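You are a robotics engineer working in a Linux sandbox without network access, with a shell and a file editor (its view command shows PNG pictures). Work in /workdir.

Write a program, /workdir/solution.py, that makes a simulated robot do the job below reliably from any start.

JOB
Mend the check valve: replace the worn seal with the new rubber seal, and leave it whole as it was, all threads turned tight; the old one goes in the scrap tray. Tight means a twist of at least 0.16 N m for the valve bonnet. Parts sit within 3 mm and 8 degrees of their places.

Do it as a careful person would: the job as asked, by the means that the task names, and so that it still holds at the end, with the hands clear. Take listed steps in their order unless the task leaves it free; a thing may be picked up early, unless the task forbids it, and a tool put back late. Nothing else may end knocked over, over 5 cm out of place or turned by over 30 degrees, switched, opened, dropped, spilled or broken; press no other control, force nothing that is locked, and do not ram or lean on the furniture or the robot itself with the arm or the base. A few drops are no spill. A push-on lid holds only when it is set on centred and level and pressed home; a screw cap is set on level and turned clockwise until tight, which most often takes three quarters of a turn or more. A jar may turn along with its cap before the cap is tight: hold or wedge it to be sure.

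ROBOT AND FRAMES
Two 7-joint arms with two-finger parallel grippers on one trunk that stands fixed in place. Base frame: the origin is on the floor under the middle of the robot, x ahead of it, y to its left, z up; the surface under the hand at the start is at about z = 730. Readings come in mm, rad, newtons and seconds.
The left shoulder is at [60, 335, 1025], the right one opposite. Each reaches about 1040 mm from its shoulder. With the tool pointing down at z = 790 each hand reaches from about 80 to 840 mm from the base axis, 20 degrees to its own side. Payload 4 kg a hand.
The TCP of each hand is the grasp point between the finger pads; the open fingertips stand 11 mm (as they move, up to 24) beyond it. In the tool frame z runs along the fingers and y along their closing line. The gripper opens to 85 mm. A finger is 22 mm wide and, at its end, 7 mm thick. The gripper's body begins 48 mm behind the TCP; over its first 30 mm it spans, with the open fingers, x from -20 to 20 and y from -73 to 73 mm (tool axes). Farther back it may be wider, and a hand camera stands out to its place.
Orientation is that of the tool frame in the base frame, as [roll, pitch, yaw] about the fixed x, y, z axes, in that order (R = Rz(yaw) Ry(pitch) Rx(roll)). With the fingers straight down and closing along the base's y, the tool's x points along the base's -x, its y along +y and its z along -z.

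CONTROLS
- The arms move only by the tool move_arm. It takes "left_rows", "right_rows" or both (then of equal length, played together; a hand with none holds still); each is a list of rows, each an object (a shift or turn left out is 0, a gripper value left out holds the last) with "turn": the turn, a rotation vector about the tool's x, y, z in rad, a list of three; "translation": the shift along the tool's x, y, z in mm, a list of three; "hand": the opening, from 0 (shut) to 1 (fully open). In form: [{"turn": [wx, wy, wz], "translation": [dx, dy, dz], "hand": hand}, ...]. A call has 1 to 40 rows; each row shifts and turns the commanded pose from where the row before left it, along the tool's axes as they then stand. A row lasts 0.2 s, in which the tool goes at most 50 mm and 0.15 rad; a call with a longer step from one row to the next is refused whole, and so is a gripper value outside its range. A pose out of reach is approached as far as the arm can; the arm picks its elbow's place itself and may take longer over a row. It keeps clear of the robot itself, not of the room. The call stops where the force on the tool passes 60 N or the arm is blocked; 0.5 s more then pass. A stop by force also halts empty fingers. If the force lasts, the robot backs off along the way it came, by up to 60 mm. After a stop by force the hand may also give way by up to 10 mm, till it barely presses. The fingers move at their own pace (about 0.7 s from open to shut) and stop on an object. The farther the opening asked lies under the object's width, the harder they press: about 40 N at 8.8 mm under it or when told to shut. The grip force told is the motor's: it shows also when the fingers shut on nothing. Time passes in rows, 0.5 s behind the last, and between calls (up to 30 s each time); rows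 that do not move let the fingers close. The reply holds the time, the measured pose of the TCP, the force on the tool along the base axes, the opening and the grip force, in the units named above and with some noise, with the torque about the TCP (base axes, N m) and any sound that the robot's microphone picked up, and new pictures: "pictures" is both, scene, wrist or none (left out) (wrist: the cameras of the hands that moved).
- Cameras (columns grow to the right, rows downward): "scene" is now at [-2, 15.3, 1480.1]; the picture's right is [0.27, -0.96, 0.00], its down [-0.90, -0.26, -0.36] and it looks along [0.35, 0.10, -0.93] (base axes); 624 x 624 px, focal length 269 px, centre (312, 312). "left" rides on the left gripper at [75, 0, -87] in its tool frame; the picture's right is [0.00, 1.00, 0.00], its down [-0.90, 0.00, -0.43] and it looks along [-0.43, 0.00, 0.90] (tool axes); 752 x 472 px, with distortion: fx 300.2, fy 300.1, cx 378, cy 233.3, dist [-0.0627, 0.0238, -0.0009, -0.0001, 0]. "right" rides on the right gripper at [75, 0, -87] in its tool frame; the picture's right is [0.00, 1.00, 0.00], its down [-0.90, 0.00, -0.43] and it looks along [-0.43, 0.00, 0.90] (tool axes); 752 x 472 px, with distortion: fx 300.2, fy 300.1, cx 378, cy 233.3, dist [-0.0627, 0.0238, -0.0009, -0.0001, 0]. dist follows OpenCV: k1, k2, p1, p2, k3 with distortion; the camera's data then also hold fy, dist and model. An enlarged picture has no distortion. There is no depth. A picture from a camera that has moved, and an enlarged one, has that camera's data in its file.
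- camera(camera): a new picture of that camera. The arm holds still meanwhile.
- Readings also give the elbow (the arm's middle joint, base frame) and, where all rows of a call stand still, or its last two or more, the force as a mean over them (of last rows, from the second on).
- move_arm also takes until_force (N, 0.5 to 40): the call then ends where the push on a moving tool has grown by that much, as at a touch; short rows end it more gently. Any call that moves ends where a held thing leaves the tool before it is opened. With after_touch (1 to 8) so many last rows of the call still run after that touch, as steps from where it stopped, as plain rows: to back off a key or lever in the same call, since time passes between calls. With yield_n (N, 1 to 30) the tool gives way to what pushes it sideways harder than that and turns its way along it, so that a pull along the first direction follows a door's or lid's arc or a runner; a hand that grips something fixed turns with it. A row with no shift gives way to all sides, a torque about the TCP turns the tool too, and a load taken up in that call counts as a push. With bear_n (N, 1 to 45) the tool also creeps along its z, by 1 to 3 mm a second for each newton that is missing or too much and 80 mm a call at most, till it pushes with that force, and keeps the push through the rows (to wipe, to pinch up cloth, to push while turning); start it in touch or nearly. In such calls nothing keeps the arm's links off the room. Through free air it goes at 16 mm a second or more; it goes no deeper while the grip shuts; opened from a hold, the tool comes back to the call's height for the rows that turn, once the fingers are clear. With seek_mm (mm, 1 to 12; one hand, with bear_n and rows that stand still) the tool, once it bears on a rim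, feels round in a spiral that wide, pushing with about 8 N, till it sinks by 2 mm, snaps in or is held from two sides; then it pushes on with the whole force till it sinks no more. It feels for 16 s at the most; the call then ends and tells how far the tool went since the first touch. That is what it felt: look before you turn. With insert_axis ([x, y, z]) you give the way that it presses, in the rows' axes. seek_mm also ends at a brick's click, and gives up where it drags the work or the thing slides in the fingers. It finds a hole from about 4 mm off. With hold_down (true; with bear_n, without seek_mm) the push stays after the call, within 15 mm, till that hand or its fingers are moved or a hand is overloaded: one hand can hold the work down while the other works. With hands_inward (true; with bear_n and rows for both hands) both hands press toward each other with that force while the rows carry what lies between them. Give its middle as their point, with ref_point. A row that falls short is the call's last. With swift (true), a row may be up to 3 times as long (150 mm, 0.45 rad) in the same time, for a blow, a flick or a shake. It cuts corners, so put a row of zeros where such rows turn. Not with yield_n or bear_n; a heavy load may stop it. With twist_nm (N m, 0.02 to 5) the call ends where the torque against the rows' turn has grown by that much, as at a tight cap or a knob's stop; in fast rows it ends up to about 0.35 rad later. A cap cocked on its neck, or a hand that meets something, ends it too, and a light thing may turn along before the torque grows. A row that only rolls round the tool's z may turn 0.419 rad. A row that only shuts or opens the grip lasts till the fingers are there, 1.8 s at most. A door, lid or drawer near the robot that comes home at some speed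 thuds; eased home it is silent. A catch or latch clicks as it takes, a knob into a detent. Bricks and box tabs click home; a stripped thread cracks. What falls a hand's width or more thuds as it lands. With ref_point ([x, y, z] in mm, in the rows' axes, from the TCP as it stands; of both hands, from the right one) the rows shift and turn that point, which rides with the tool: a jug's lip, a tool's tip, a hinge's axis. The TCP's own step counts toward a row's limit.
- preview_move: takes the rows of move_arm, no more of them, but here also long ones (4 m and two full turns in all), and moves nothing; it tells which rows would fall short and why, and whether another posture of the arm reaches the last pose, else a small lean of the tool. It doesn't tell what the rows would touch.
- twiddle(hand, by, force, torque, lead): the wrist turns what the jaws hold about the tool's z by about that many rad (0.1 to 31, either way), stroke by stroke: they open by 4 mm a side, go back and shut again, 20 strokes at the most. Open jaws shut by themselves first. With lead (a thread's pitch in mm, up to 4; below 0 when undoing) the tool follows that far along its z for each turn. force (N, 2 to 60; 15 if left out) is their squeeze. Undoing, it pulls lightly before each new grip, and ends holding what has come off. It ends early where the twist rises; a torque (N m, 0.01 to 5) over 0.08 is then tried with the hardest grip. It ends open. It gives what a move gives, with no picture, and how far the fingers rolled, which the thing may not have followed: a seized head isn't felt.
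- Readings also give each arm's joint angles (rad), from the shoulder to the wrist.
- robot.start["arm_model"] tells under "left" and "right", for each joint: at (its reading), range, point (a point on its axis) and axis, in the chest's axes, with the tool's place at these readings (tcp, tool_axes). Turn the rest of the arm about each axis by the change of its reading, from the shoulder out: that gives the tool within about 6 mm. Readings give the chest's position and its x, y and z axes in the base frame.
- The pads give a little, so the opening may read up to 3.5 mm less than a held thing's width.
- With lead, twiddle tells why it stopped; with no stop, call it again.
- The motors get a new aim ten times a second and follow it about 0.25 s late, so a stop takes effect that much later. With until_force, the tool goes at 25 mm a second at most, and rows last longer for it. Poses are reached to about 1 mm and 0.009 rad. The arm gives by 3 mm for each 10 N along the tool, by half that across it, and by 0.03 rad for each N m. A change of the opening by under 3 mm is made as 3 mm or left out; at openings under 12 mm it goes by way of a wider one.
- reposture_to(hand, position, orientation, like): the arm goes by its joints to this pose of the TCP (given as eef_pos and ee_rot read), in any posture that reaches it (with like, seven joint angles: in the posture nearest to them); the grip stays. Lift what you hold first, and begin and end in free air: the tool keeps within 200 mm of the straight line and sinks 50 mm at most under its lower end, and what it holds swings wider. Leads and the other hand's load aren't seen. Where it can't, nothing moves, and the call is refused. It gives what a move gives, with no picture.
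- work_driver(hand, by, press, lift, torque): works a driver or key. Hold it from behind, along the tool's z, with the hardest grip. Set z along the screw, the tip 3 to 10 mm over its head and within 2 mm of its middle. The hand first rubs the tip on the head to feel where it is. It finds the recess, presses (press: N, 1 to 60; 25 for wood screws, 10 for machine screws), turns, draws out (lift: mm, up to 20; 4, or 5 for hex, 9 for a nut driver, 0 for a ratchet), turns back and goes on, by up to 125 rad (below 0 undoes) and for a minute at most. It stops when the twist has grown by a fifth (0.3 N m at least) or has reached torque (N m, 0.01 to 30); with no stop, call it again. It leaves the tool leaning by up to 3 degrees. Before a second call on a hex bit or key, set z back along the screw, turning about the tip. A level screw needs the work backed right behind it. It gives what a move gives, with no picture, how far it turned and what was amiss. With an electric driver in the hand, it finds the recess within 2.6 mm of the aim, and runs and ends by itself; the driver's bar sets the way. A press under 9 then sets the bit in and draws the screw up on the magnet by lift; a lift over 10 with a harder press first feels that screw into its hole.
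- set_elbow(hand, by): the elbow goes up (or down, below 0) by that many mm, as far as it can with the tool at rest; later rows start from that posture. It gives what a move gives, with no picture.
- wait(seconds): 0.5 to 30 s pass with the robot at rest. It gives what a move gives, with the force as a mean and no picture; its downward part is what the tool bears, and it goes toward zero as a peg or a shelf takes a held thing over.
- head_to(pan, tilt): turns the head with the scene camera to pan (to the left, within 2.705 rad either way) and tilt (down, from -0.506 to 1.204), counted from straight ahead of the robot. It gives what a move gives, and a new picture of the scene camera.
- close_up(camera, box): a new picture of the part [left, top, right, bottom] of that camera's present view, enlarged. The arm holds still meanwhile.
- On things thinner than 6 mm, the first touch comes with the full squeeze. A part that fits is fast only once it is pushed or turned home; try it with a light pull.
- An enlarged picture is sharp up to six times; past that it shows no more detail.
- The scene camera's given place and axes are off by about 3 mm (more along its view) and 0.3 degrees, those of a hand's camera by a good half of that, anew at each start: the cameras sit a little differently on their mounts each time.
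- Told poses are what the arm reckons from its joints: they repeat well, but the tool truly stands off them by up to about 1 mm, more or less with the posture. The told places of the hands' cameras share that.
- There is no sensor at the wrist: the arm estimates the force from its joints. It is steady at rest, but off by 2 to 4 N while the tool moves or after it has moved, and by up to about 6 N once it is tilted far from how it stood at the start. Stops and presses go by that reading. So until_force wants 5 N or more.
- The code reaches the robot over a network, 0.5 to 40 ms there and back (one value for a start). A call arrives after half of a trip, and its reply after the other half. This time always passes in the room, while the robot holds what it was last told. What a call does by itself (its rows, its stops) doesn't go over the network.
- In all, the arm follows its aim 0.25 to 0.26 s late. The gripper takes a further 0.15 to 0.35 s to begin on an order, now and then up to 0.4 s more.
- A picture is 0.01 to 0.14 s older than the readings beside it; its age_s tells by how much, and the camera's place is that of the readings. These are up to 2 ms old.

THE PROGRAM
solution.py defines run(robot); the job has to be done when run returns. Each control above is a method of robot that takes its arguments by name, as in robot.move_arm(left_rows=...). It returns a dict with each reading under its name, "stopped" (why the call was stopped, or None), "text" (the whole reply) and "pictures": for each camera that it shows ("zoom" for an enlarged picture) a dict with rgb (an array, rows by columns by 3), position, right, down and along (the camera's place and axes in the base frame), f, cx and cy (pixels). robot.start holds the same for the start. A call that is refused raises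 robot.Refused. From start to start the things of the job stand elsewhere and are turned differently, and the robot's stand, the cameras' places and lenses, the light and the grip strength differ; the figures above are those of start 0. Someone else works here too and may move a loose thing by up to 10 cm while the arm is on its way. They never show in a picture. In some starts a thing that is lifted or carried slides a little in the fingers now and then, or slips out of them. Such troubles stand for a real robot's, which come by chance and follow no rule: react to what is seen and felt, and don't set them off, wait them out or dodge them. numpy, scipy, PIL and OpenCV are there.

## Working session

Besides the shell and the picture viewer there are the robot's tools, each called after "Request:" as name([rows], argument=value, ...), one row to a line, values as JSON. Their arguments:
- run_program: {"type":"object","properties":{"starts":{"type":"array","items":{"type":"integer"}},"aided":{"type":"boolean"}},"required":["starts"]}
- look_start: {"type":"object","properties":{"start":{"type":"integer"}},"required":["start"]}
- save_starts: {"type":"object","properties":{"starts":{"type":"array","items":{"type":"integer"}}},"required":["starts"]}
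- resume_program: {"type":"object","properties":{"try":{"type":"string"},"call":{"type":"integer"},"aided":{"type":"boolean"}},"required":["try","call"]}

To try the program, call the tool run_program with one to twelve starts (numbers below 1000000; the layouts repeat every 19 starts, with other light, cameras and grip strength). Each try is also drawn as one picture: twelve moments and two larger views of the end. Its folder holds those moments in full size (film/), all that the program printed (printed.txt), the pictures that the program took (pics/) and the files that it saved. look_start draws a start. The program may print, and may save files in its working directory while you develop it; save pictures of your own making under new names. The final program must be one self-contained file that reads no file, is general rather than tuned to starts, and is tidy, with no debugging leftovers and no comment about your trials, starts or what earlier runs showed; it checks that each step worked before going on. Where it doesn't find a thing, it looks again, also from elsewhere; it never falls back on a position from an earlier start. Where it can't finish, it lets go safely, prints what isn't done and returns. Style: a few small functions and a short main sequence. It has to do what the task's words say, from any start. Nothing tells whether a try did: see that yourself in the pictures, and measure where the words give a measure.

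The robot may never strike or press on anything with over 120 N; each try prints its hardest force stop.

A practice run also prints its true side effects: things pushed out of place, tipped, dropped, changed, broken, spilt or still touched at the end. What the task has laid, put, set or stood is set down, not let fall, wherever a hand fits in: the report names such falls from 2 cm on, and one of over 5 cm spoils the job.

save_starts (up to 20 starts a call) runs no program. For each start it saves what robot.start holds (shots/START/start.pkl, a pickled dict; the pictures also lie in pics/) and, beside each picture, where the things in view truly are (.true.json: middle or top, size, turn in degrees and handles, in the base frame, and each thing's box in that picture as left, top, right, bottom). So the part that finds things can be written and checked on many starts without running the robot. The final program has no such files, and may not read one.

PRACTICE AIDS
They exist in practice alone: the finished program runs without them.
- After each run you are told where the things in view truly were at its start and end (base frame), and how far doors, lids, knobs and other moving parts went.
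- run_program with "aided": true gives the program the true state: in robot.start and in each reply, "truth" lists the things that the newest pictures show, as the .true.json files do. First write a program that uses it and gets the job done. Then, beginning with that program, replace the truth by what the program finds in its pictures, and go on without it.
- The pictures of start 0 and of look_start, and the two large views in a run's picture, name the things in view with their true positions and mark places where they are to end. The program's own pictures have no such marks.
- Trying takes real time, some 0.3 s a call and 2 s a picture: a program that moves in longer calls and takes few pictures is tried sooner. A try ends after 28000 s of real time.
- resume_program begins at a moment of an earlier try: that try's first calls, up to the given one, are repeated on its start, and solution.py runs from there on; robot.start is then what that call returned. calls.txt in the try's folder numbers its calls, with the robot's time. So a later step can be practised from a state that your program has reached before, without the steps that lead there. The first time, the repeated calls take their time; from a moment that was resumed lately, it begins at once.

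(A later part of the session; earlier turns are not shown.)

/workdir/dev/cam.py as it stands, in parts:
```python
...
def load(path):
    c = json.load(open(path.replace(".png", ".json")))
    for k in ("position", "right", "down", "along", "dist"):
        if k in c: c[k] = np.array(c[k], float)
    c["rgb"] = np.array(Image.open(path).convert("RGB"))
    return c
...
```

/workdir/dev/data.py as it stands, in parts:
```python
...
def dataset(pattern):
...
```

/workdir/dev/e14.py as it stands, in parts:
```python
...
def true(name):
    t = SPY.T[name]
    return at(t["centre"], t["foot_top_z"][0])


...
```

```bash
cd /workdir; cat > /tmp/lay.py <<'EOF'
import json, glob, numpy as np
for s in range(19):
    T = {}
    for f in glob.glob(f"shots/{s}/pics/*.true.json"):
        for t in json.load(open(f))["things"]: T[t["name"]] = t
    g = lambda n: np.array(T[n]["centre"][:2]) if n in T else np.array([np.nan]*2)
    V, S, Y = g("valve bonnet"), g("rubber seal"), g("scrap tray")
    d = lambda p, sy: np.hypot(p[0]-60, p[1]-sy)
    print(s, "V", V, "seal", S, S-V, "tray", Y, "| R: V %.0f seal %.0f tray %.0f | L: V %.0f seal %.0f tray %.0f" % (d(V,-335), d(S,-335), d(Y,-335), d(V,335), d(S,335), d(Y,335)), "leaflet", g("check valve leaflet")-V, T.get("check valve leaflet", {}).get("yaw"))
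EOF
python3 /tmp/lay.py; grep -n "stopped\|short" runs/017_start6/printed.txt | cut -c1-250 | head; grep -n -A12 "== worn" runs/017_start6/printed.txt | cut -c1-150 | head -5; grep -n "p\[5[0-9][0-9].[0-9], [12][0-9][0-9]" runs/017_start6/printed.txt | cut -c1-150
```

```text
0 V [410.  50.] seal [379. -45.] [-31. -95.] tray [400. 250.] | R: V 520 seal 431 tray 677 | L: V 451 seal 496 tray 350 leaflet [187.  69.] -86.0
1 V [460. -50.] seal [345. -73.] [-115.  -23.] tray [450. 150.] | R: V 491 seal 387 tray 622 | L: V 555 seal 498 tray 432 leaflet [163.  34.] -91.0
2 V [410.   0.] seal [ 412. -141.] [   2. -141.] tray [400. 200.] | R: V 484 seal 402 tray 634 | L: V 484 seal 592 tray 366 leaflet [222.  82.] -89.0
3 V [510.   0.] seal [ 501. -218.] [  -9. -218.] tray [500. 200.] | R: V 561 seal 456 tray 693 | L: V 561 seal 707 tray 460 leaflet [205.  53.] -94.0
4 V [410.   0.] seal [ 485. -124.] [  75. -124.] tray [400. 200.] | R: V 484 seal 474 tray 634 | L: V 484 seal 626 tray 366 leaflet [240.  45.] -90.0
5 V [510. -50.] seal [ 518. -149.] [  8. -99.] tray [500. 150.] | R: V 533 seal 494 tray 655 | L: V 592 seal 666 tray 477 leaflet [nan nan] None
6 V [560.  50.] seal [508. 123.] [-52.  73.] tray [550. 250.] | R: V 631 seal 641 tray 763 | L: V 576 seal 496 tray 497 leaflet [nan nan] None
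7 V [ 410. -100.] seal [ 389. -348.] [ -21. -248.] tray [400. 100.] | R: V 422 seal 329 tray 552 | L: V 558 seal 758 tray 413 leaflet [225.  53.] -87.0
8 V [410.  50.] seal [ 349. -222.] [ -61. -272.] tray [400. 250.] | R: V 520 seal 310 tray 677 | L: V 451 seal 628 tray 350 leaflet [175.  30.] -86.0
9 V [410.   0.] seal [428.  92.] [18. 92.] tray [400. 200.] | R: V 484 seal 564 tray 634 | L: V 484 seal 441 tray 366 leaflet [199.  31.] -86.0
10 V [460.   0.] seal [447. -92.] [-13. -92.] tray [450. 200.] | R: V 522 seal 457 tray 662 | L: V 522 seal 576 tray 413 leaflet [234.  49.] -86.0
11 V [460.  50.] seal [497. -85.] [  37. -135.] tray [450. 250.] | R: V 555 seal 503 tray 703 | L: V 491 seal 606 tray 399 leaflet [219.  65.] -83.0
12 V [460. -50.] seal [ 453. -191.] [  -7. -141.] tray [450. 150.] | R: V 491 seal 419 tray 622 | L: V 555 seal 657 tray 432 leaflet [187.  43.] -80.0
13 V [510.   0.] seal [449. -56.] [-61. -56.] tray [500. 200.] | R: V 561 seal 479 tray 693 | L: V 561 seal 552 tray 460 leaflet [170.  39.] -87.0
14 V [460.   0.] seal [ 386. -134.] [ -74. -134.] tray [450. 200.] | R: V 522 seal 383 tray 662 | L: V 522 seal 571 tray 413 leaflet [184.  75.] -92.0
15 V [510.  50.] seal [ 440. -114.] [ -70. -164.] tray [500. 250.] | R: V 592 seal 440 tray 732 | L: V 533 seal 588 tray 448 leaflet [181.  19.] -86.0
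16 V [ 460. -100.] seal [ 340. -300.] [-120. -200.] tray [450. 100.] | R: V 464 seal 282 tray 584 | L: V 591 seal 694 tray 455 leaflet [176.  69.] -93.0
17 V [410. 100.] seal [401. -21.] [  -9. -121.] tray [400. 300.] | R: V 558 seal 464 tray 720 | L: V 422 seal 493 tray 342 leaflet [194.  40.] -83.0
18 V [510. -50.] seal [ 472. -252.] [ -38. -202.] tray [500. 150.] | R: V 533 seal 420 tray 655 | L: V 592 seal 717 tray 477 leaflet [248.  23.] -90.0
56:  [38] move_arm {'until_force': 8} t72.6 p[460.2, -50.1, 774.4] yaw0.00 F[-0.5, 0.0, -4.0] Tz0.13 w57.8/26.5 j7 1.73 stopped in row 9 (right hand): the force on the tool changed by as much as was asked; the commanded pose now lies on the row's lin
80:  [52] move_arm {'until_force': 8} t86.5 p[430.3, 60.1, 754.3] yaw-0.00 F[-1.2, 0.9, 0.1] Tz0.06 w38.0/23.0 j7 1.62 stopped in row 8 (right hand): the force on the tool changed by as much as was asked; the commanded pose now lies on the row's line
110:  [70] move_arm {'until_force': 8} t106.5 p[551.1, 207.0, 759.8] yaw-0.00 F[-1.4, 0.4, -1.0] Tz0.14 w28.9/0.2 j7 2.17 stopped in row 5 (right hand): the held thing left the tool; the commanded pose is now the measured one
86:== worn
87-  [56] move_arm  t91.6 p[560.2, 50.3, 886.4] yaw-0.00 F[0.3, -0.6, -1.3] Tz0.04 w55.9/0.0 j7 2.07 
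88-  [57] close_up {'box': [310, 161, 444, 295]} 
89-  [58] move_arm  t92.9 p[560.5, 49.6, 835.3] yaw-0.00 F[-0.2, 0.6, 0.2] Tz0.20 w55.9/0.0 j7 2.03 
90-  [59] move_arm {'until_force': 12} t94.0 p[560.1, 49.9, 821.9] yaw-0.00 F[1.1, 1.3, -1.2] Tz0.04 w55.9/0.1 j7 2.02 
102:  [66] move_arm  t102.9 p[552.6, 185.1, 896.3] yaw-0.00 F[-1.8, 0.1, -0.3] Tz0.12 w31.2/4.8 j7 2.31 
105:  [68] move_arm  t103.8 p[550.5, 189.7, 896.7] yaw-0.00 F[-1.2, 0.4, -2.5] Tz0.25 w31.2/4.5 j7 2.31 
107:  [69] move_arm  t105.3 p[551.1, 202.3, 771.4] yaw-0.00 F[-0.9, 1.4, 0.4] Tz0.06 w30.8/3.3 j7 2.15 
110:  [70] move_arm {'until_force': 8} t106.5 p[551.1, 207.0, 759.8] yaw-0.00 F[-1.4, 0.4, -1.0] Tz0.14 w28.9/0.2 j7 2.17 stopped in row 5 (right hand
113:  [71] move_arm  t107.4 p[551.2, 207.2, 760.3] yaw-0.00 F[-0.1, 0.5, -0.4] Tz0.09 w28.9/0.1 j7 2.17 
```

```bash
cd /workdir; python3 - <<'EOF'
import pickle, numpy as np
s = pickle.load(open("shots/6/start.pkl", "rb"))
m = s["arm_model"]["right"]
print({k: v for k, v in m.items() if k != "joints"} if isinstance(m, dict) else type(m))
for j in (m["joints"] if "joints" in m else []): print(j)
print([k for k in s])
EOF
```

```text
{'at': [-0.06109, 0.33196, -0.73426, 1.40551, 0.22078, 1.48597, 2.47907], 'range': [[-3.05433, 3.05433], [-2.19911, 2.19911], [-3.05433, 3.05433], [0.03491, 2.53073], [-3.05433, 3.05433], [-2.04204, 2.04204], [-3.05433, 3.05433]], 'point': [[60.0, -330.0, -128.4], [59.7, -335.4, 0.0], [127.7, -345.9, 198.9], [192.4, -345.1, 399.2], [352.2, -212.1, 383.3], [435.2, -146.9, 374.5], [435.4, -146.6, 207.0]], 'axis': [[0.0, 0.0, 1.0], [0.061, 0.9981, 0.0], [-0.3253, 0.0199, -0.9454], [-0.5871, 0.7795, 0.2184], [-0.7847, -0.6142, 0.083], [-0.6164, 0.7875, 0.0], [-0.0013, -0.0011, 1.0]], 'slides': [False, False, False, False,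 False, False, False], 'tcp': [435.5, -146.4, 65.0], 'tool_axes': [[-1.0, -0.0015, -0.0013], [-0.0015, 1.0, 0.0011], [0.0013, 0.0011, -1.0]]}
['stopped', 'text', 'time', 'left_eef_pos', 'left_ee_rot', 'left_force', 'left_wrist_torque', 'left_width', 'left_finger_force', 'left_joint angles', 'left_elbow', 'right_eef_pos', 'right_ee_rot', 'right_force', 'right_wrist_torque', 'right_width', 'right_finger_force', 'right_joint angles', 'right_elbow', 'chest position', 'chest axes', 'head pan, tilt', 'pictures', 'arm_model']
```

```bash
cd /workdir; cat > dev/v.py <<'EOF'
from collections import namedtuple

import cv2
import numpy as np

TABLE, SEAT, FLANGE = 730.0, 798.0, 738.0
UP = np.array([0.0, 0.0, 1.0])
CELL = 2.0
GRID = np.stack(np.meshgrid(np.arange(120, 760, CELL), np.arange(-520, 520, CELL), [0.0], indexing="ij"), -1)[:, :, 0]

Part = namedtuple("Part", "name walls bands")
RING = ((21.0, 0, 9, 60), (-14.0, 0, 9, 60))
NEW = Part("new seal", RING, (("red", 15, 20, 9), ("not red", 0, 9, 5), ("not red", 26, 31, 5), ("table", 26, 36, 0)))
WORN = Part("worn seal", RING, (("dark", 15, 20, 9), ("not dark", 0, 9, 5), ("not dark", 26, 31, 5)))
DISC = Part("disc", ((19.0, 0, 9, 60),), (("pale", 0, 17, 9), ("table", 24, 32, 0)))
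BONNET = Part("bonnet", ((21.35, 81, 81, 6), (-16.4, 81, 81, 60)), (("brass", 8, 21, 81), ("not brass", 35, 43, 81), ("not table", 0, 27, 0), ("table", 34, 42, 0)))
VALVE = Part("valve", BONNET.walls, (("brass", 8, 21, 81), ("not brass", 35, 43, 81), ("pale", 34, 43, -48), ("table", 49, 57, -56)))


class Shot:
    def __init__(self, picture, shift=0.0):
        self.picture, self.eye = picture, np.asarray(picture["position"]) + shift
        self.rgb = cv2.GaussianBlur(np.float32(picture["rgb"]), (0, 0), 0.8)

    def pixels(self, points):
        p, ray = self.picture, points - self.eye
        depth = np.maximum(ray @ p["along"], 1.0)
        x, y = ray @ p["right"] / depth, ray @ p["down"] / depth
        k1, k2, p1, p2, k3 = p.get("dist", np.zeros(5))
        r2 = x * x + y * y
        gain = 1 + r2 * (k1 + r2 * (k2 + r2 * k3))
        x, y = x * gain + 2 * p1 * x * y + p2 * (r2 + 2 * x * x), y * gain + p1 * (r2 + 2 * y * y) + 2 * p2 * x * y
        return np.float32(p["cx"] + p["f"] * x), np.float32(p["cy"] + p.get("fy", p["f"]) * y)

    def read(self, points):
        return cv2.remap(self.rgb, *self.pixels(points), cv2.INTER_LINEAR, borderValue=[np.nan] * 3)

    def shows(self, colour, points):
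        r, g, b = np.moveaxis(self.read(points), -1, 0)
        total = r + g + b + 10
        red, yellow, lit = (r - g) / total, (g - b) / total, total > 190
        mask = {"table": (red < -0.012) & (yellow - red > 0.035) & (yellow < 0.11) & (total > 130),
                "red": (red > 0.2) & (yellow < 0.1),
                "brass": (yellow > 0.09) & (red < 0.2) & (total > 90),
                "tray": (yellow > 0.2) & (red > 0) & (red < 0.22) & lit,
                "pale": (abs(red - 0.02) < 0.045) & (abs(yellow) < 0.09) & lit,
                "dark": (total < 270) & (abs(red) < 0.07) & (abs(yellow) < 0.1) & (red > -0.03)}[colour.removeprefix("not ")]
        return ~mask if colour.startswith("not ") else mask

    def contrast(self, points, across):
        a, b = np.log(self.read(points + across) + 25), np.log(self.read(points - across) + 25)
        return np.nan_to_num(np.linalg.norm(a - b, axis=-1))


def likeness(shot, part, z):
    score = np.ones(GRID.shape[:2])
    for colour, inner, outer, height in part.bands:
        span = np.arange(-(outer // CELL), outer // CELL + 1) * CELL
        radius = np.hypot(span, span[:, None])
        band = np.float32((radius >= inner) & (radius <= outer))
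        score *= cv2.filter2D(np.float32(shot.shows(colour, GRID + UP * (z + height))), -1, band / band.sum())
    return score


def heading(angle):
    return np.stack([np.cos(angle), np.sin(angle), 0 * angle], -1)


def outline(part, foot, turn, eye):
    angle = (np.arange(60) + 0.5) * np.pi / 30
    points, normals = [], []
    for radius, low, high, sides in part.walls:
        flat = angle if sides > 6 else np.round(angle * 3 / np.pi) * np.pi / 3
        rim = foot + heading(angle + turn) * (abs(radius) / np.cos(angle - flat))[:, None]
        normal = np.sign(radius) * heading(flat + turn)
        facing = (((eye - rim) * normal).sum(1) > 0) & (low < high)
        points += [rim + UP * high, rim[facing] + UP * low]
        normals += [normal, normal[facing]]
    return np.concatenate(points), np.concatenate(normals)


def fit(shot, part, foot, reach=10):
    span = np.arange(-reach, reach + 0.1, 0.7)
    shifts = np.stack(np.meshgrid(span, span, [0.0]), -1).reshape(-1, 1, 3)
    trials = []
    for turn in np.arange(0, np.pi / 3, 0.13) if part.walls[0][3] == 6 else [0.0]:
        points, normals = outline(part, foot, turn, shot.eye)
        score = np.tanh(shot.contrast(points + shifts, 0.7 * normals) / 0.3).mean(1)
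        trials.append((score.max(), turn, score.argmax()))
    _, turn, best = max(trials)
    foot = foot + shifts[best, 0]
    for window in (1.5, 1.2, 0.8, 0.6, 0.6):
        points, normals = outline(part, foot, turn, shot.eye)
        steps = np.linspace(-window, window, 41)
        strength = shot.contrast(points[:, None] + steps[:, None] * normals[:, None], 0.2 * normals[:, None])
        peak = strength.argmax(1)
        seen = (strength.max(1) > 0.06) & (peak > 0) & (peak < 40)
        ray = points - shot.eye
        model = np.c_[normals[:, :2], -(normals * ray).sum(1) / ray[:, 2], np.cross(points - foot, normals)[:, 2] / 20]
        change = np.zeros(4)
        for scale in (window, window / 2, 0.2, 0.2):
            weight = seen / (1 + ((steps[peak] - model @ change) / scale) ** 2) ** 2
            change = np.linalg.solve(model.T * weight @ model + 0.005 * np.eye(4), model.T * weight @ steps[peak])
        foot, turn = foot + change[:3], turn + change[3] / 20
    return foot, turn, np.mean(seen & (abs(steps[peak] - model @ change) < 0.3))
EOF
cat > /tmp/t1.py <<'EOF'
import sys, time; sys.path.insert(0, "/workdir/dev")
from data import *; from v import *
D = dataset("/workdir/runs/01[78]_start*")
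rng = np.random.default_rng(0)
runs = sorted({e["run"] for e in D})
import pickle
skew = {}
for r in runs:
    E = [e for e in D if e["run"] == r]
    V = E[0]["T"]["valve bonnet"]["c"].copy(); V[2] = 786
    s = Shot(load(E[0]["file"]))
    t = time.time()
    out = r.ljust(12)
    for part, z, name in ((VALVE, 786, "valve bonnet"), (NEW, 730, "rubber seal")):
        sc = likeness(s, part, z); i = np.unravel_index(sc.argmax(), sc.shape); p = GRID[i]
        rest = sc[np.linalg.norm(GRID - p, axis=-1) > 40].max()
        out += " %s %.2f/%.2f err %s" % (part.name[:3], sc.max(), rest, (p - E[0]["T"][name]["c"])[:2])
    F, A = [], []
    for e in E[1:4]:
        f, turn, q = fit(Shot(load(e["file"])), BONNET, V + [*rng.uniform(-7, 7, 2), 0])
        F.append(f); A.append(e["yaw"]); out += " q%.2f t%.1f" % (q, np.degrees(turn))
    M = np.concatenate([np.c_[np.eye(2), [[np.cos(a), -np.sin(a)], [np.sin(a), np.cos(a)]]] for a in A])
    x, res = np.linalg.lstsq(M, np.array(F)[:, :2].ravel(), rcond=None)[:2]
    skew[r] = np.r_[-x[2:], 786 - np.mean(np.array(F)[:, 2])]
    print(out, "| V err", (x[:2] - V[:2]).round(2), "skew", skew[r].round(2), "res %.2f" % np.sqrt(res[0] / 2), "z", (np.array(F)[:, 2] - 786).round(1), "%.1fs" % (time.time() - t))
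pickle.dump(skew, open("/tmp/skew.pkl", "wb"))
EOF
python3 /tmp/t1.py
```

```text
017_start0   val 0.41/0.18 err [-2. -8.] new 1.00/0.18 err [ 1. -5.] q0.95 t30.1 q0.97 t30.1 q0.95 t30.1 | V err [-0.13 -0.73] skew [-1.32  1.39  2.41] res 0.01 z [-2.6 -2.2 -2.4] 1.0s
017_start13  val 0.35/0.23 err [-4. -2.] new 0.94/0.10 err [-1. -2.] q0.93 t29.9 q0.93 t30.1 q0.92 t30.1 | V err [-0.01  0.16] skew [-0.23  0.19 -1.02] res 0.02 z [0.7 1.1 1.3] 0.9s
017_start6   val 0.31/0.18 err [-2.  0.] new 0.89/0.03 err [0. 1.] q0.94 t30.1 q0.95 t30.2 q0.88 t30.2 | V err [-0.79  0.57] skew [-0.02 -0.08 -5.06] res 0.09 z [5.5 4.7 4.9] 0.8s
018_start10  val 0.41/0.23 err [-6. -2.] new 0.98/0.10 err [1. 0.] q0.95 t30.1 q0.95 t30.3 q0.92 t30.3 | V err [0.18 0.99] skew [-1.29 -0.48 -0.95] res 0.05 z [0.9 0.9 1. ] 0.7s
018_start11  val 0.34/0.22 err [-2.  2.] new 0.93/0.08 err [-3.  3.] q0.97 t29.9 q0.97 t29.8 q0.89 t29.8 | V err [0.12 0.41] skew [-0.81 -1.69  2.87] res 0.25 z [-3.  -2.8 -2.8] 0.9s
018_start12  val 0.45/0.24 err [-4.  0.] new 0.93/0.17 err [ 1. -1.] q0.95 t29.8 q0.93 t29.9 q0.92 t30.0 | V err [ 0.49 -0.43] skew [-1.14 -1.04 -0.17] res 0.16 z [0.1 0.2 0.3] 0.9s
018_start13  val 0.35/0.23 err [-4. -2.] new 0.94/0.09 err [-1.  0.] q0.94 t30.0 q0.96 t30.0 q0.90 t29.7 | V err [-0.08  0.1 ] skew [-0.14 -0.23 -1.31] res 0.40 z [1.3 1.1 1.5] 0.9s
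018_start14  val 0.39/0.15 err [-8.  0.] new 1.00/0.13 err [0. 2.] q0.96 t30.0 q0.94 t30.1 q0.93 t30.1 | V err [ 0.14 -0.05] skew [ 0.22 -1.62 -0.88] res 0.43 z [1.  0.8 0.8] 0.9s
018_start16  val 0.37/0.18 err [-2. -2.] new 0.94/0.05 err [0. 0.] q0.95 t29.8 q0.92 t30.0 q0.91 t30.0 | V err [-0.04 -0.72] skew [-2.29  1.39  5.2 ] res 0.15 z [-5.1 -5.2 -5.2] 0.8s
018_start2   val 0.45/0.22 err [ 0. -2.] new 1.00/0.15 err [ 2. -1.] q0.93 t30.0 q0.96 t30.2 q0.90 t30.2 | V err [0.92 0.78] skew [-0.39  1.41 -0.56] res 0.14 z [ 1.6 -0.   0.2] 0.8s
018_start3   val 0.35/0.20 err [-2.  0.] new 0.85/0.10 err [-1.  0.] q0.88 t30.0 q0.95 t30.1 q0.95 t30.2 | V err [ 0.48 -0.67] skew [-0.7   0.15  2.08] res 0.16 z [-2.3 -2.1 -1.8] 1.1s
018_start4   val 0.43/0.22 err [-4.  0.] new 0.96/0.16 err [1. 0.] q0.96 t29.9 q0.96 t30.4 q0.92 t30.1 | V err [0.28 1.07] skew [-0.05  0.53 -0.44] res 0.51 z [0.7 0.2 0.4] 0.7s
018_start5   val 0.35/0.21 err [0. 0.] new 0.93/0.13 err [ 2. -1.] q0.93 t30.0 q0.94 t30.3 q0.89 t30.1 | V err [0.56 0.11] skew [-1.23  0.32  0.99] res 0.32 z [-0.9 -1.1 -1. ] 0.7s
018_start8   val 0.49/0.16 err [-8. -8.] new 0.97/0.16 err [-3.  4.] q0.97 t30.0 q0.92 t30.1 q0.90 t30.1 | V err [-0.85  0.96] skew [ 0.65 -1.3   2.3 ] res 0.63 z [-2.3 -2.3 -2.3] 1.0s
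018_start9   val 0.41/0.20 err [-4.  0.] new 0.92/0.15 err [-4.  0.] q0.96 t30.2 q0.97 t30.1 q0.91 t30.2 | V err [-0.54 -0.08] skew [ 2.09  0.12 -1.09] res 0.24 z [0.9 1.  1.3] 0.8s
```

```bash
cd /workdir; cat > /tmp/t2.py <<'EOF'
import sys; sys.path.insert(0, "/workdir/dev")
from data import *; from v import *
from PIL import Image
D = dataset("/workdir/runs/01[78]_start*")
tiles = []
for run, k in (("018_start10", 0), ("018_start2", 0), ("017_start6", 0), ("018_start16", 0), ("017_start0", 14), ("018_start2", 9)):
    e = [e for e in D if e["run"] == run and e["k"] == k][0]
    s = Shot(load(e["file"])); P = GRID + UP * 735
    rgb = np.nan_to_num(s.read(P)).astype(np.uint8); m = np.zeros_like(rgb)
    for c, col in (("table", (0, 120, 0)), ("pale", (255, 255, 255)), ("red", (255, 0, 0)), ("brass", (200, 130, 0)), ("tray", (255, 255, 0)), ("dark", (0, 0, 255))):
        m[s.shows(c, P)] = col
    sc = likeness(s, VALVE, 786); p = GRID[np.unravel_index(sc.argmax(), sc.shape)]
    sc[np.linalg.norm(GRID - p, axis=-1) > 40] *= -1; i = np.unravel_index(sc.argmin(), sc.shape)
    print(run, e["file"][-14:], p, GRID[i])
    tiles.append(np.hstack([rgb, m]))
Image.fromarray(np.vstack([np.hstack(tiles[i:i+2]) for i in (0, 2, 4)])).save("/tmp/a.png")
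EOF
python3 /tmp/t2.py
```

```text
018_start10 /004_right.png [454.  -2.   0.] [588. -72.   0.]
018_start2 /004_right.png [410.  -2.   0.] [524. -46.   0.]
017_start6 /003_right.png [558.  50.   0.] [702. 292.   0.]
018_start16 /006_right.png [ 458. -102.    0.] [532. -16.   0.]
017_start0 /093_right.png [366.   8.   0.] [350.  92.   0.]
018_start2 /069_right.png [220.  20.   0.] [316. 218.   0.]
```

View /tmp/a.png

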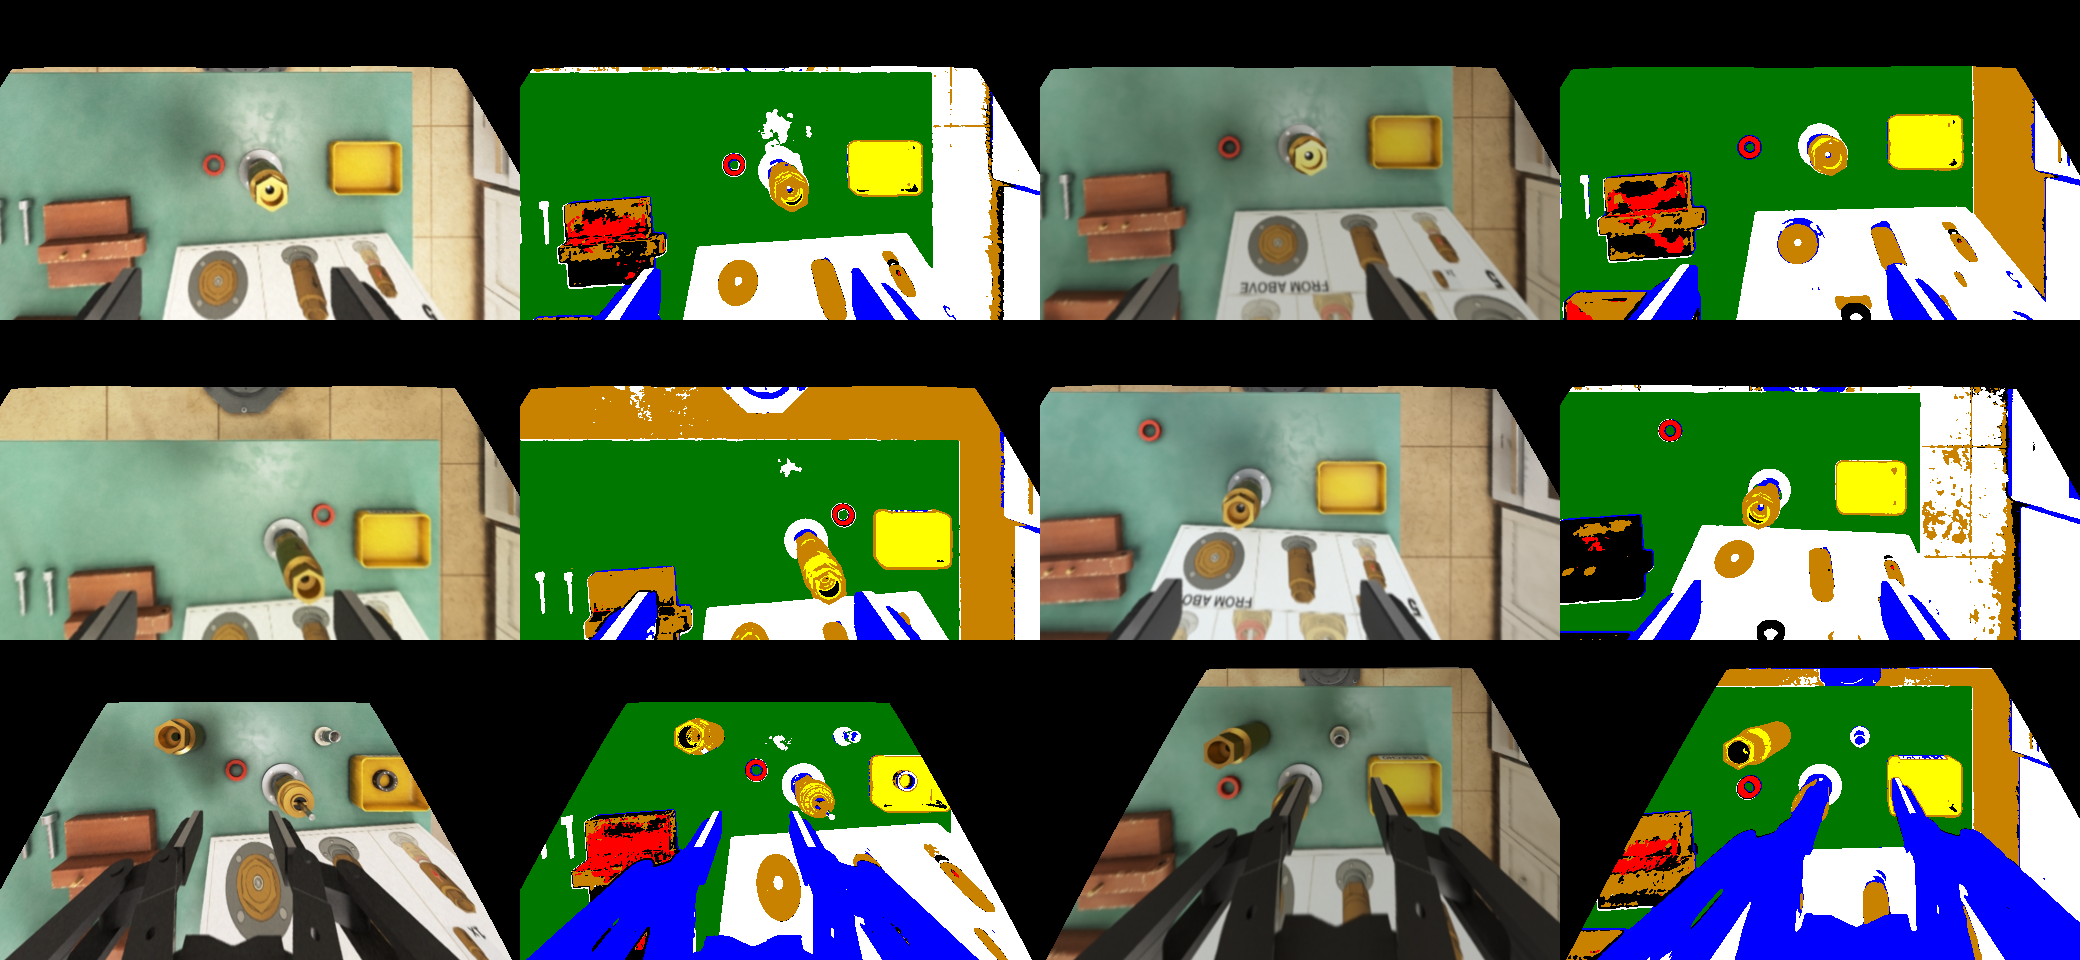

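```bash
cd /workdir; cat > /tmp/t3.py <<'EOF'
import sys, pickle; sys.path.insert(0, "/workdir/dev")
from data import *; from v import *
D = dataset("/workdir/runs/01[78]_start*"); skew = pickle.load(open("/tmp/skew.pkl", "rb"))
rng = np.random.default_rng(0)
names = {"valve disc": DISC, "worn seal": WORN, "rubber seal": NEW, "valve bonnet": BONNET}
def show(e, name):
    a = e["yaw"]; R = np.array([[np.cos(a), -np.sin(a), 0], [np.sin(a), np.cos(a), 0], [0, 0, 1]])
    t = e["T"][name]; foot = np.r_[t["c"][:2], t["z"][0]]
    f, turn, q = fit(Shot(load(e["file"]), R @ skew[e["run"]]), names[name], foot + [*rng.uniform(-4, 4, 2), 0], 8)
    return "%s q%.2f %s" % (name.split()[1][:4] if "seal" not in name else name[:4], q, np.array2string(f - foot, precision=1, floatmode="fixed", suppress_small=True, sign=" "))
for r in sorted({e["run"] for e in D}):
    E = [e for e in D if e["run"] == r]
    print(r.ljust(12), "stack", show(E[6], "valve disc"), "| grip", show(E[7], "valve disc"), "| held", show(E[8], "valve disc"), "| seat", show(E[10], "worn seal"), "| wide", show(E[5], "valve bonnet"), show(E[9], "valve disc"))
for r in ("017_start0", "017_start13"):
    for e in [e for e in D if e["run"] == r][11:]:
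        n = {"worn": "worn seal", "new": "rubber seal", "disc back": "valve disc", "bonnet back": "valve bonnet", "screw": "valve bonnet"}[e["stage"]]
        print(e["file"][-13:], e["stage"], e["tcp"], show(e, n))
EOF
python3 /tmp/t3.py
```

```text
017_start0   stack disc q0.46 [-4.3 -1.3  3.8] | grip disc q0.55 [ 0.9 -0.9 -1.4] | held disc q0.52 [ 0.2 -1.0  0.0] | seat worn q0.47 [ 0.9 -1.3 -2.0] | wide bonn q0.59 [-0.5 -1.1 -0.5] disc q0.48 [ 0.4 -1.4 -1.7]
017_start13  stack disc q0.61 [ 0.0  0.5 -0.3] | grip disc q0.52 [ 0.9 -0.0 -1.2] | held disc q0.56 [ 0.8 -0.7 -1.7] | seat worn q0.49 [ 0.5  0.4 -1.5] | wide bonn q0.62 [-0.9  0.0 -0.4] disc q0.48 [-2.2 -0.1  3.9]
017_start6   stack disc q0.53 [-1.9 -0.2 -2.8] | grip disc q0.53 [ 0.3 -0.6 -1.4] | held disc q0.58 [ 0.2  0.1 -1.3] | seat worn q0.55 [-0.6 -0.1 -1.2] | wide bonn q0.61 [-1.5 -0.6  0.3] disc q0.41 [-2.0 -0.4  1.7]
018_start10  stack disc q0.46 [-3.9  0.5  4.7] | grip disc q0.47 [ 1.8  0.8 -1.0] | held disc q0.49 [ 3.2  1.0 -2.6] | seat worn q0.53 [ 1.1  0.7 -1.4] | wide bonn q0.56 [ 0.5  0.6 -0.9] disc q0.36 [ 0.5  0.1  0.8]
018_start11  stack disc q0.52 [-3.6 -0.1  0.5] | grip disc q0.58 [ 0.7  0.0 -1.2] | held disc q0.56 [ 0.8  0.2 -0.9] | seat worn q0.51 [ 1.0  0.8 -2.5] | wide bonn q0.55 [-0.7  0.6  0.8] disc q0.39 [ 0.1  1.1  1.7]
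018_start12  stack disc q0.53 [-2.0 -0.7 -1.0] | grip disc q0.51 [ 0.7 -0.5 -0.4] | held disc q0.58 [ 1.4 -0.8 -1.3] | seat worn q0.46 [ 1.3 -0.5 -1.9] | wide bonn q0.45 [ 0.2 -1.0 -2.5] disc q0.40 [-1.9 -1.3  6.9]
018_start13  stack disc q0.51 [-3.1  0.0  0.8] | grip disc q0.57 [ 1.6 -0.7 -2.5] | held disc q0.58 [ 1.3 -0.5 -2.7] | seat worn q0.53 [ 0.9 -0.6 -2.5] | wide bonn q0.52 [-0.5 -1.0 -2.0] disc q0.39 [-0.9 -0.5  0.9]
018_start14  stack disc q0.67 [ 0.5 -0.2  0.8] | grip disc q0.54 [ 1.9 -1.2 -1.4] | held disc q0.55 [ 1.3 -0.3 -1.5] | seat worn q0.51 [ 2.2 -0.2 -1.5] | wide bonn q0.62 [ 0.5 -0.6 -0.7] disc q0.44 [-1.7 -0.5  3.4]
018_start16  stack disc q0.69 [-0.5  0.1  0.4] | grip disc q0.49 [ 1.0 -0.7 -2.4] | held disc q0.47 [ 0.9 -1.1 -1.5] | seat worn q0.46 [ 0.3 -0.7 -1.8] | wide bonn q0.43 [-0.8 -0.8 -0.5] disc q0.38 [-1.5 -1.1  2.4]
018_start2   stack disc q0.65 [ 0.4  0.8  0.4] | grip disc q0.45 [ 1.4  0.9 -1.2] | held disc q0.53 [ 1.0  0.7 -0.9] | seat worn q0.48 [ 1.1  1.1 -1.9] | wide bonn q0.46 [-0.0  0.6  0.7] disc q0.44 [ 0.3 -0.2  1.4]
018_start3   stack disc q0.53 [ 0.3 -0.6  1.0] | grip disc q0.51 [ 1.2 -0.4 -1.2] | held disc q0.45 [ 1.5 -0.5 -1.7] | seat worn q0.55 [ 2.2 -0.9 -2.8] | wide bonn q0.41 [ 0.0 -0.4 -1.9] disc q0.33 [-1.1 -0.5  3.7]
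018_start4   stack disc q0.46 [-3.9  0.0  2.6] | grip disc q0.49 [ 1.1  1.0 -2.1] | held disc q0.51 [ 1.5 -0.0 -1.9] | seat worn q0.49 [ 0.7  0.1 -1.9] | wide bonn q0.53 [-1.6  0.2  0.3] disc q0.46 [-0.2 -0.6  0.2]
018_start5   stack disc q0.41 [-3.0  0.8  0.4] | grip disc q0.51 [ 1.6  0.1 -1.5] | held disc q0.56 [ 2.4  0.9 -2.0] | seat worn q0.48 [ 1.6  0.9 -1.8] | wide bonn q0.47 [-0.1  0.8  1.4] disc q0.42 [-0.5 -1.0  2.1]
018_start8   stack disc q0.49 [-4.9  1.7  1.8] | grip disc q0.59 [-0.7 -0.0 -0.6] | held disc q0.56 [-0.1 -0.0 -0.5] | seat worn q0.47 [-1.1 -0.1 -1.2] | wide bonn q0.42 [-1.4  1.1 -0.5] disc q0.47 [-3.1  0.3  6.1]
018_start9   stack disc q0.57 [-3.3 -0.5 -0.6] | grip disc q0.35 [-0.6 -0.6  1.3] | held disc q0.52 [ 0.2 -0.2 -0.3] | seat worn q0.48 [ 0.2 -0.5 -2.8] | wide bonn q0.42 [-1.3 -0.9  0.1] disc q0.48 [-2.8 -1.1  3.4]
/081_zoom.png worn [410.6  49.7 883. ] worn q0.30 [ 1.4  2.5 -1.0]
083_right.png worn [399.9 250.1 904.8] worn q0.23 [ 1.6  4.1 -2.0]
091_right.png worn [399.8 250.1 903.8] worn q0.45 [ 0.3 -1.6 -4.2]
093_right.png new [379.  -45.6 903. ] rubb q0.50 [ 0.2 -2.3 -2.7]
/096_zoom.png new [379.2 -44.9 798.2] rubb q0.58 [-0.2 -1.5 -0.9]
/102_zoom.png new [378.5 -45.3 885. ] rubb q0.29 [ 2.4  1.5  1.3]
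/105_zoom.png new [410.1  50.1 884.3] rubb q0.30 [-1.0 -4.5  0.7]
/110_zoom.png new [410.2  49.9 885.2] rubb q0.51 [ 0.1 -0.7 -1.9]
114_right.png disc back [310.5 130.6 904.9] disc q0.35 [-0.7 -0.4  1.0]
/117_zoom.png disc back [310.3 129.8 809.6] disc q0.81 [ 0.1 -0.8 -0.4]
/124_zoom.png disc back [410.9  49.2 884.4] disc q0.54 [ 0.3 -0.5 -1.8]
/130_zoom.png disc back [410.5  49.4 884.8] disc q0.56 [-5.0 -1.7  2.5]
133_right.png bonnet back [ 310.  -140.6  904.3] bonn q0.69 [-0.6 -1.3 -0.5]
/136_zoom.png bonnet back [ 310.4 -140.2  849.2] bonn q0.94 [-0.3 -0.9 -0.1]
143_right.png bonnet back [410.4  49.8 911.2] bonn q0.66 [ 0.2 -0.9 -0.7]
/149_zoom.png bonnet back [409.8  50.3 912. ] bonn q0.94 [ 0.1 -0.9 -0.3]
/184_zoom.png screw [409.8  49.  905.4] bonn q0.97 [-0.2  0.1  0.3]
187_right.png screw [ 369.9   49.1 1000.5] bonn q0.51 [-0.9 -1.6 -0.2]
/085_zoom.png worn [5.101e+02 1.000e-01 8.855e+02] worn q0.37 [ 2.4  0.4 -3.6]
/095_zoom.png worn [ 5.100e+02 -2.000e-01  8.853e+02] worn q0.22 [-2.1 -0.4  3.1]
/100_zoom.png worn [5.093e+02 8.000e-01 8.848e+02] worn q0.23 [-2.0 -0.4  3.7]
/105_zoom.png worn [491.4  87.4 822.3] worn q0.54 [-0.2  0.5 -1.4]
107_right.png worn [499.3 200.4 905. ] worn q0.32 [ 0.5 -1.5 -4.7]
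114_right.png worn [499.4 199.4 902.8] worn q0.35 [-0.2 -3.0 -7.6]
116_right.png new [448.1 -54.9 903.7] rubb q0.39 [ 0.6 -0.0 -4.3]
/120_zoom.png new [448.8 -56.2 798.7] rubb q0.61 [ 0.4  0.5 -0.8]
/125_zoom.png new [448.8 -56.2 884.3] rubb q0.31 [ 2.1 -3.1 -0.9]
/128_zoom.png new [510.3   0.  885. ] rubb q0.29 [-0.3 -3.6 -0.2]
/133_zoom.png new [ 5.102e+02 -5.000e-01  8.857e+02] rubb q0.54 [ 0.4 -0.2 -1.6]
137_right.png disc back [ 461.2 -179.8  905.4] disc q0.45 [-0.1 -0.2  1.0]
/140_zoom.png disc back [ 460.  -180.   809.7] disc q0.73 [ 0.2 -0.0  0.0]
/147_zoom.png disc back [5.094e+02 1.000e-01 8.851e+02] disc q0.57 [ 0.8 -0.1 -1.7]
/152_zoom.png disc back [ 5.094e+02 -1.000e-01  8.834e+02] disc q0.65 [ 0.2  0.1 -0.5]
156_right.png bonnet back [382.1  59.8 902.8] bonn q0.60 [-0.7 -0.2 -1.1]
/159_zoom.png bonnet back [380.2  60.2 849.4] bonn q0.94 [-0.0  0.0 -0.0]
165_right.png bonnet back [ 5.099e+02 -5.000e-01  9.111e+02] bonn q0.68 [ 0.9  0.6 -0.5]
/171_zoom.png bonnet back [5.099e+02 3.000e-01 9.124e+02] bonn q0.93 [-0.2  0.3 -1.6]
/205_zoom.png screw [ 5.103e+02 -4.000e-01  9.052e+02] bonn q0.96 [ 0.5  0.1 -0.2]
208_right.png screw [4.6980e+02 3.0000e-01 1.0005e+03] bonn q0.42 [ 0.1 -0.1 -3.6]
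```

```bash
cd /workdir; cat > /tmp/t4.py <<'EOF'
import sys, pickle; sys.path.insert(0, "/workdir/dev")
from data import *; from v import *
from PIL import Image
D = dataset("/workdir/runs/017_start0"); skew = pickle.load(open("/tmp/skew.pkl", "rb"))
names = {"valve disc": DISC, "worn seal": WORN, "rubber seal": NEW, "valve bonnet": BONNET}
tiles = []
for n, name in (("096", "rubber seal"), ("110", "rubber seal"), ("071", "worn seal"), ("117", "valve disc"), ("124", "valve disc"), ("130", "valve disc")):
    e = [e for e in D if n + "_" in e["file"][-13:]][0]
    a = e["yaw"]; R = np.array([[np.cos(a), -np.sin(a), 0], [np.sin(a), np.cos(a), 0], [0, 0, 1]])
    t = e["T"][name]; foot = np.r_[t["c"][:2], t["z"][0]] + [-0.1, -0.75, 0]
    s = Shot(load(e["file"]), R @ skew[e["run"]])
    P, N = outline(names[name], foot, 0, s.eye); u, v = s.pixels(P)
    u0, v0 = (u.max() + u.min()) / 2, (v.max() + v.min()) / 2 + 15; h = (u.max() - u.min()) * 0.72; k = 330 / h
    im = cv2.warpAffine(s.picture["rgb"], np.array([[k, 0, 330 - k * u0], [0, k, 330 - k * v0]]), (660, 660), flags=cv2.INTER_CUBIC)
    for a, b in zip(u, v): cv2.circle(im, (int((330 + k * (a - u0)) * 16), int((330 + k * (b - v0)) * 16)), 24, (0, 0, 255), -1, cv2.LINE_AA, 4)
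    tiles.append(im)
Image.fromarray(np.vstack([np.hstack(tiles[:3]), np.hstack(tiles[3:])])).save("/tmp/a.png")
EOF
python3 /tmp/t4.py
```

```text
(no output)
```

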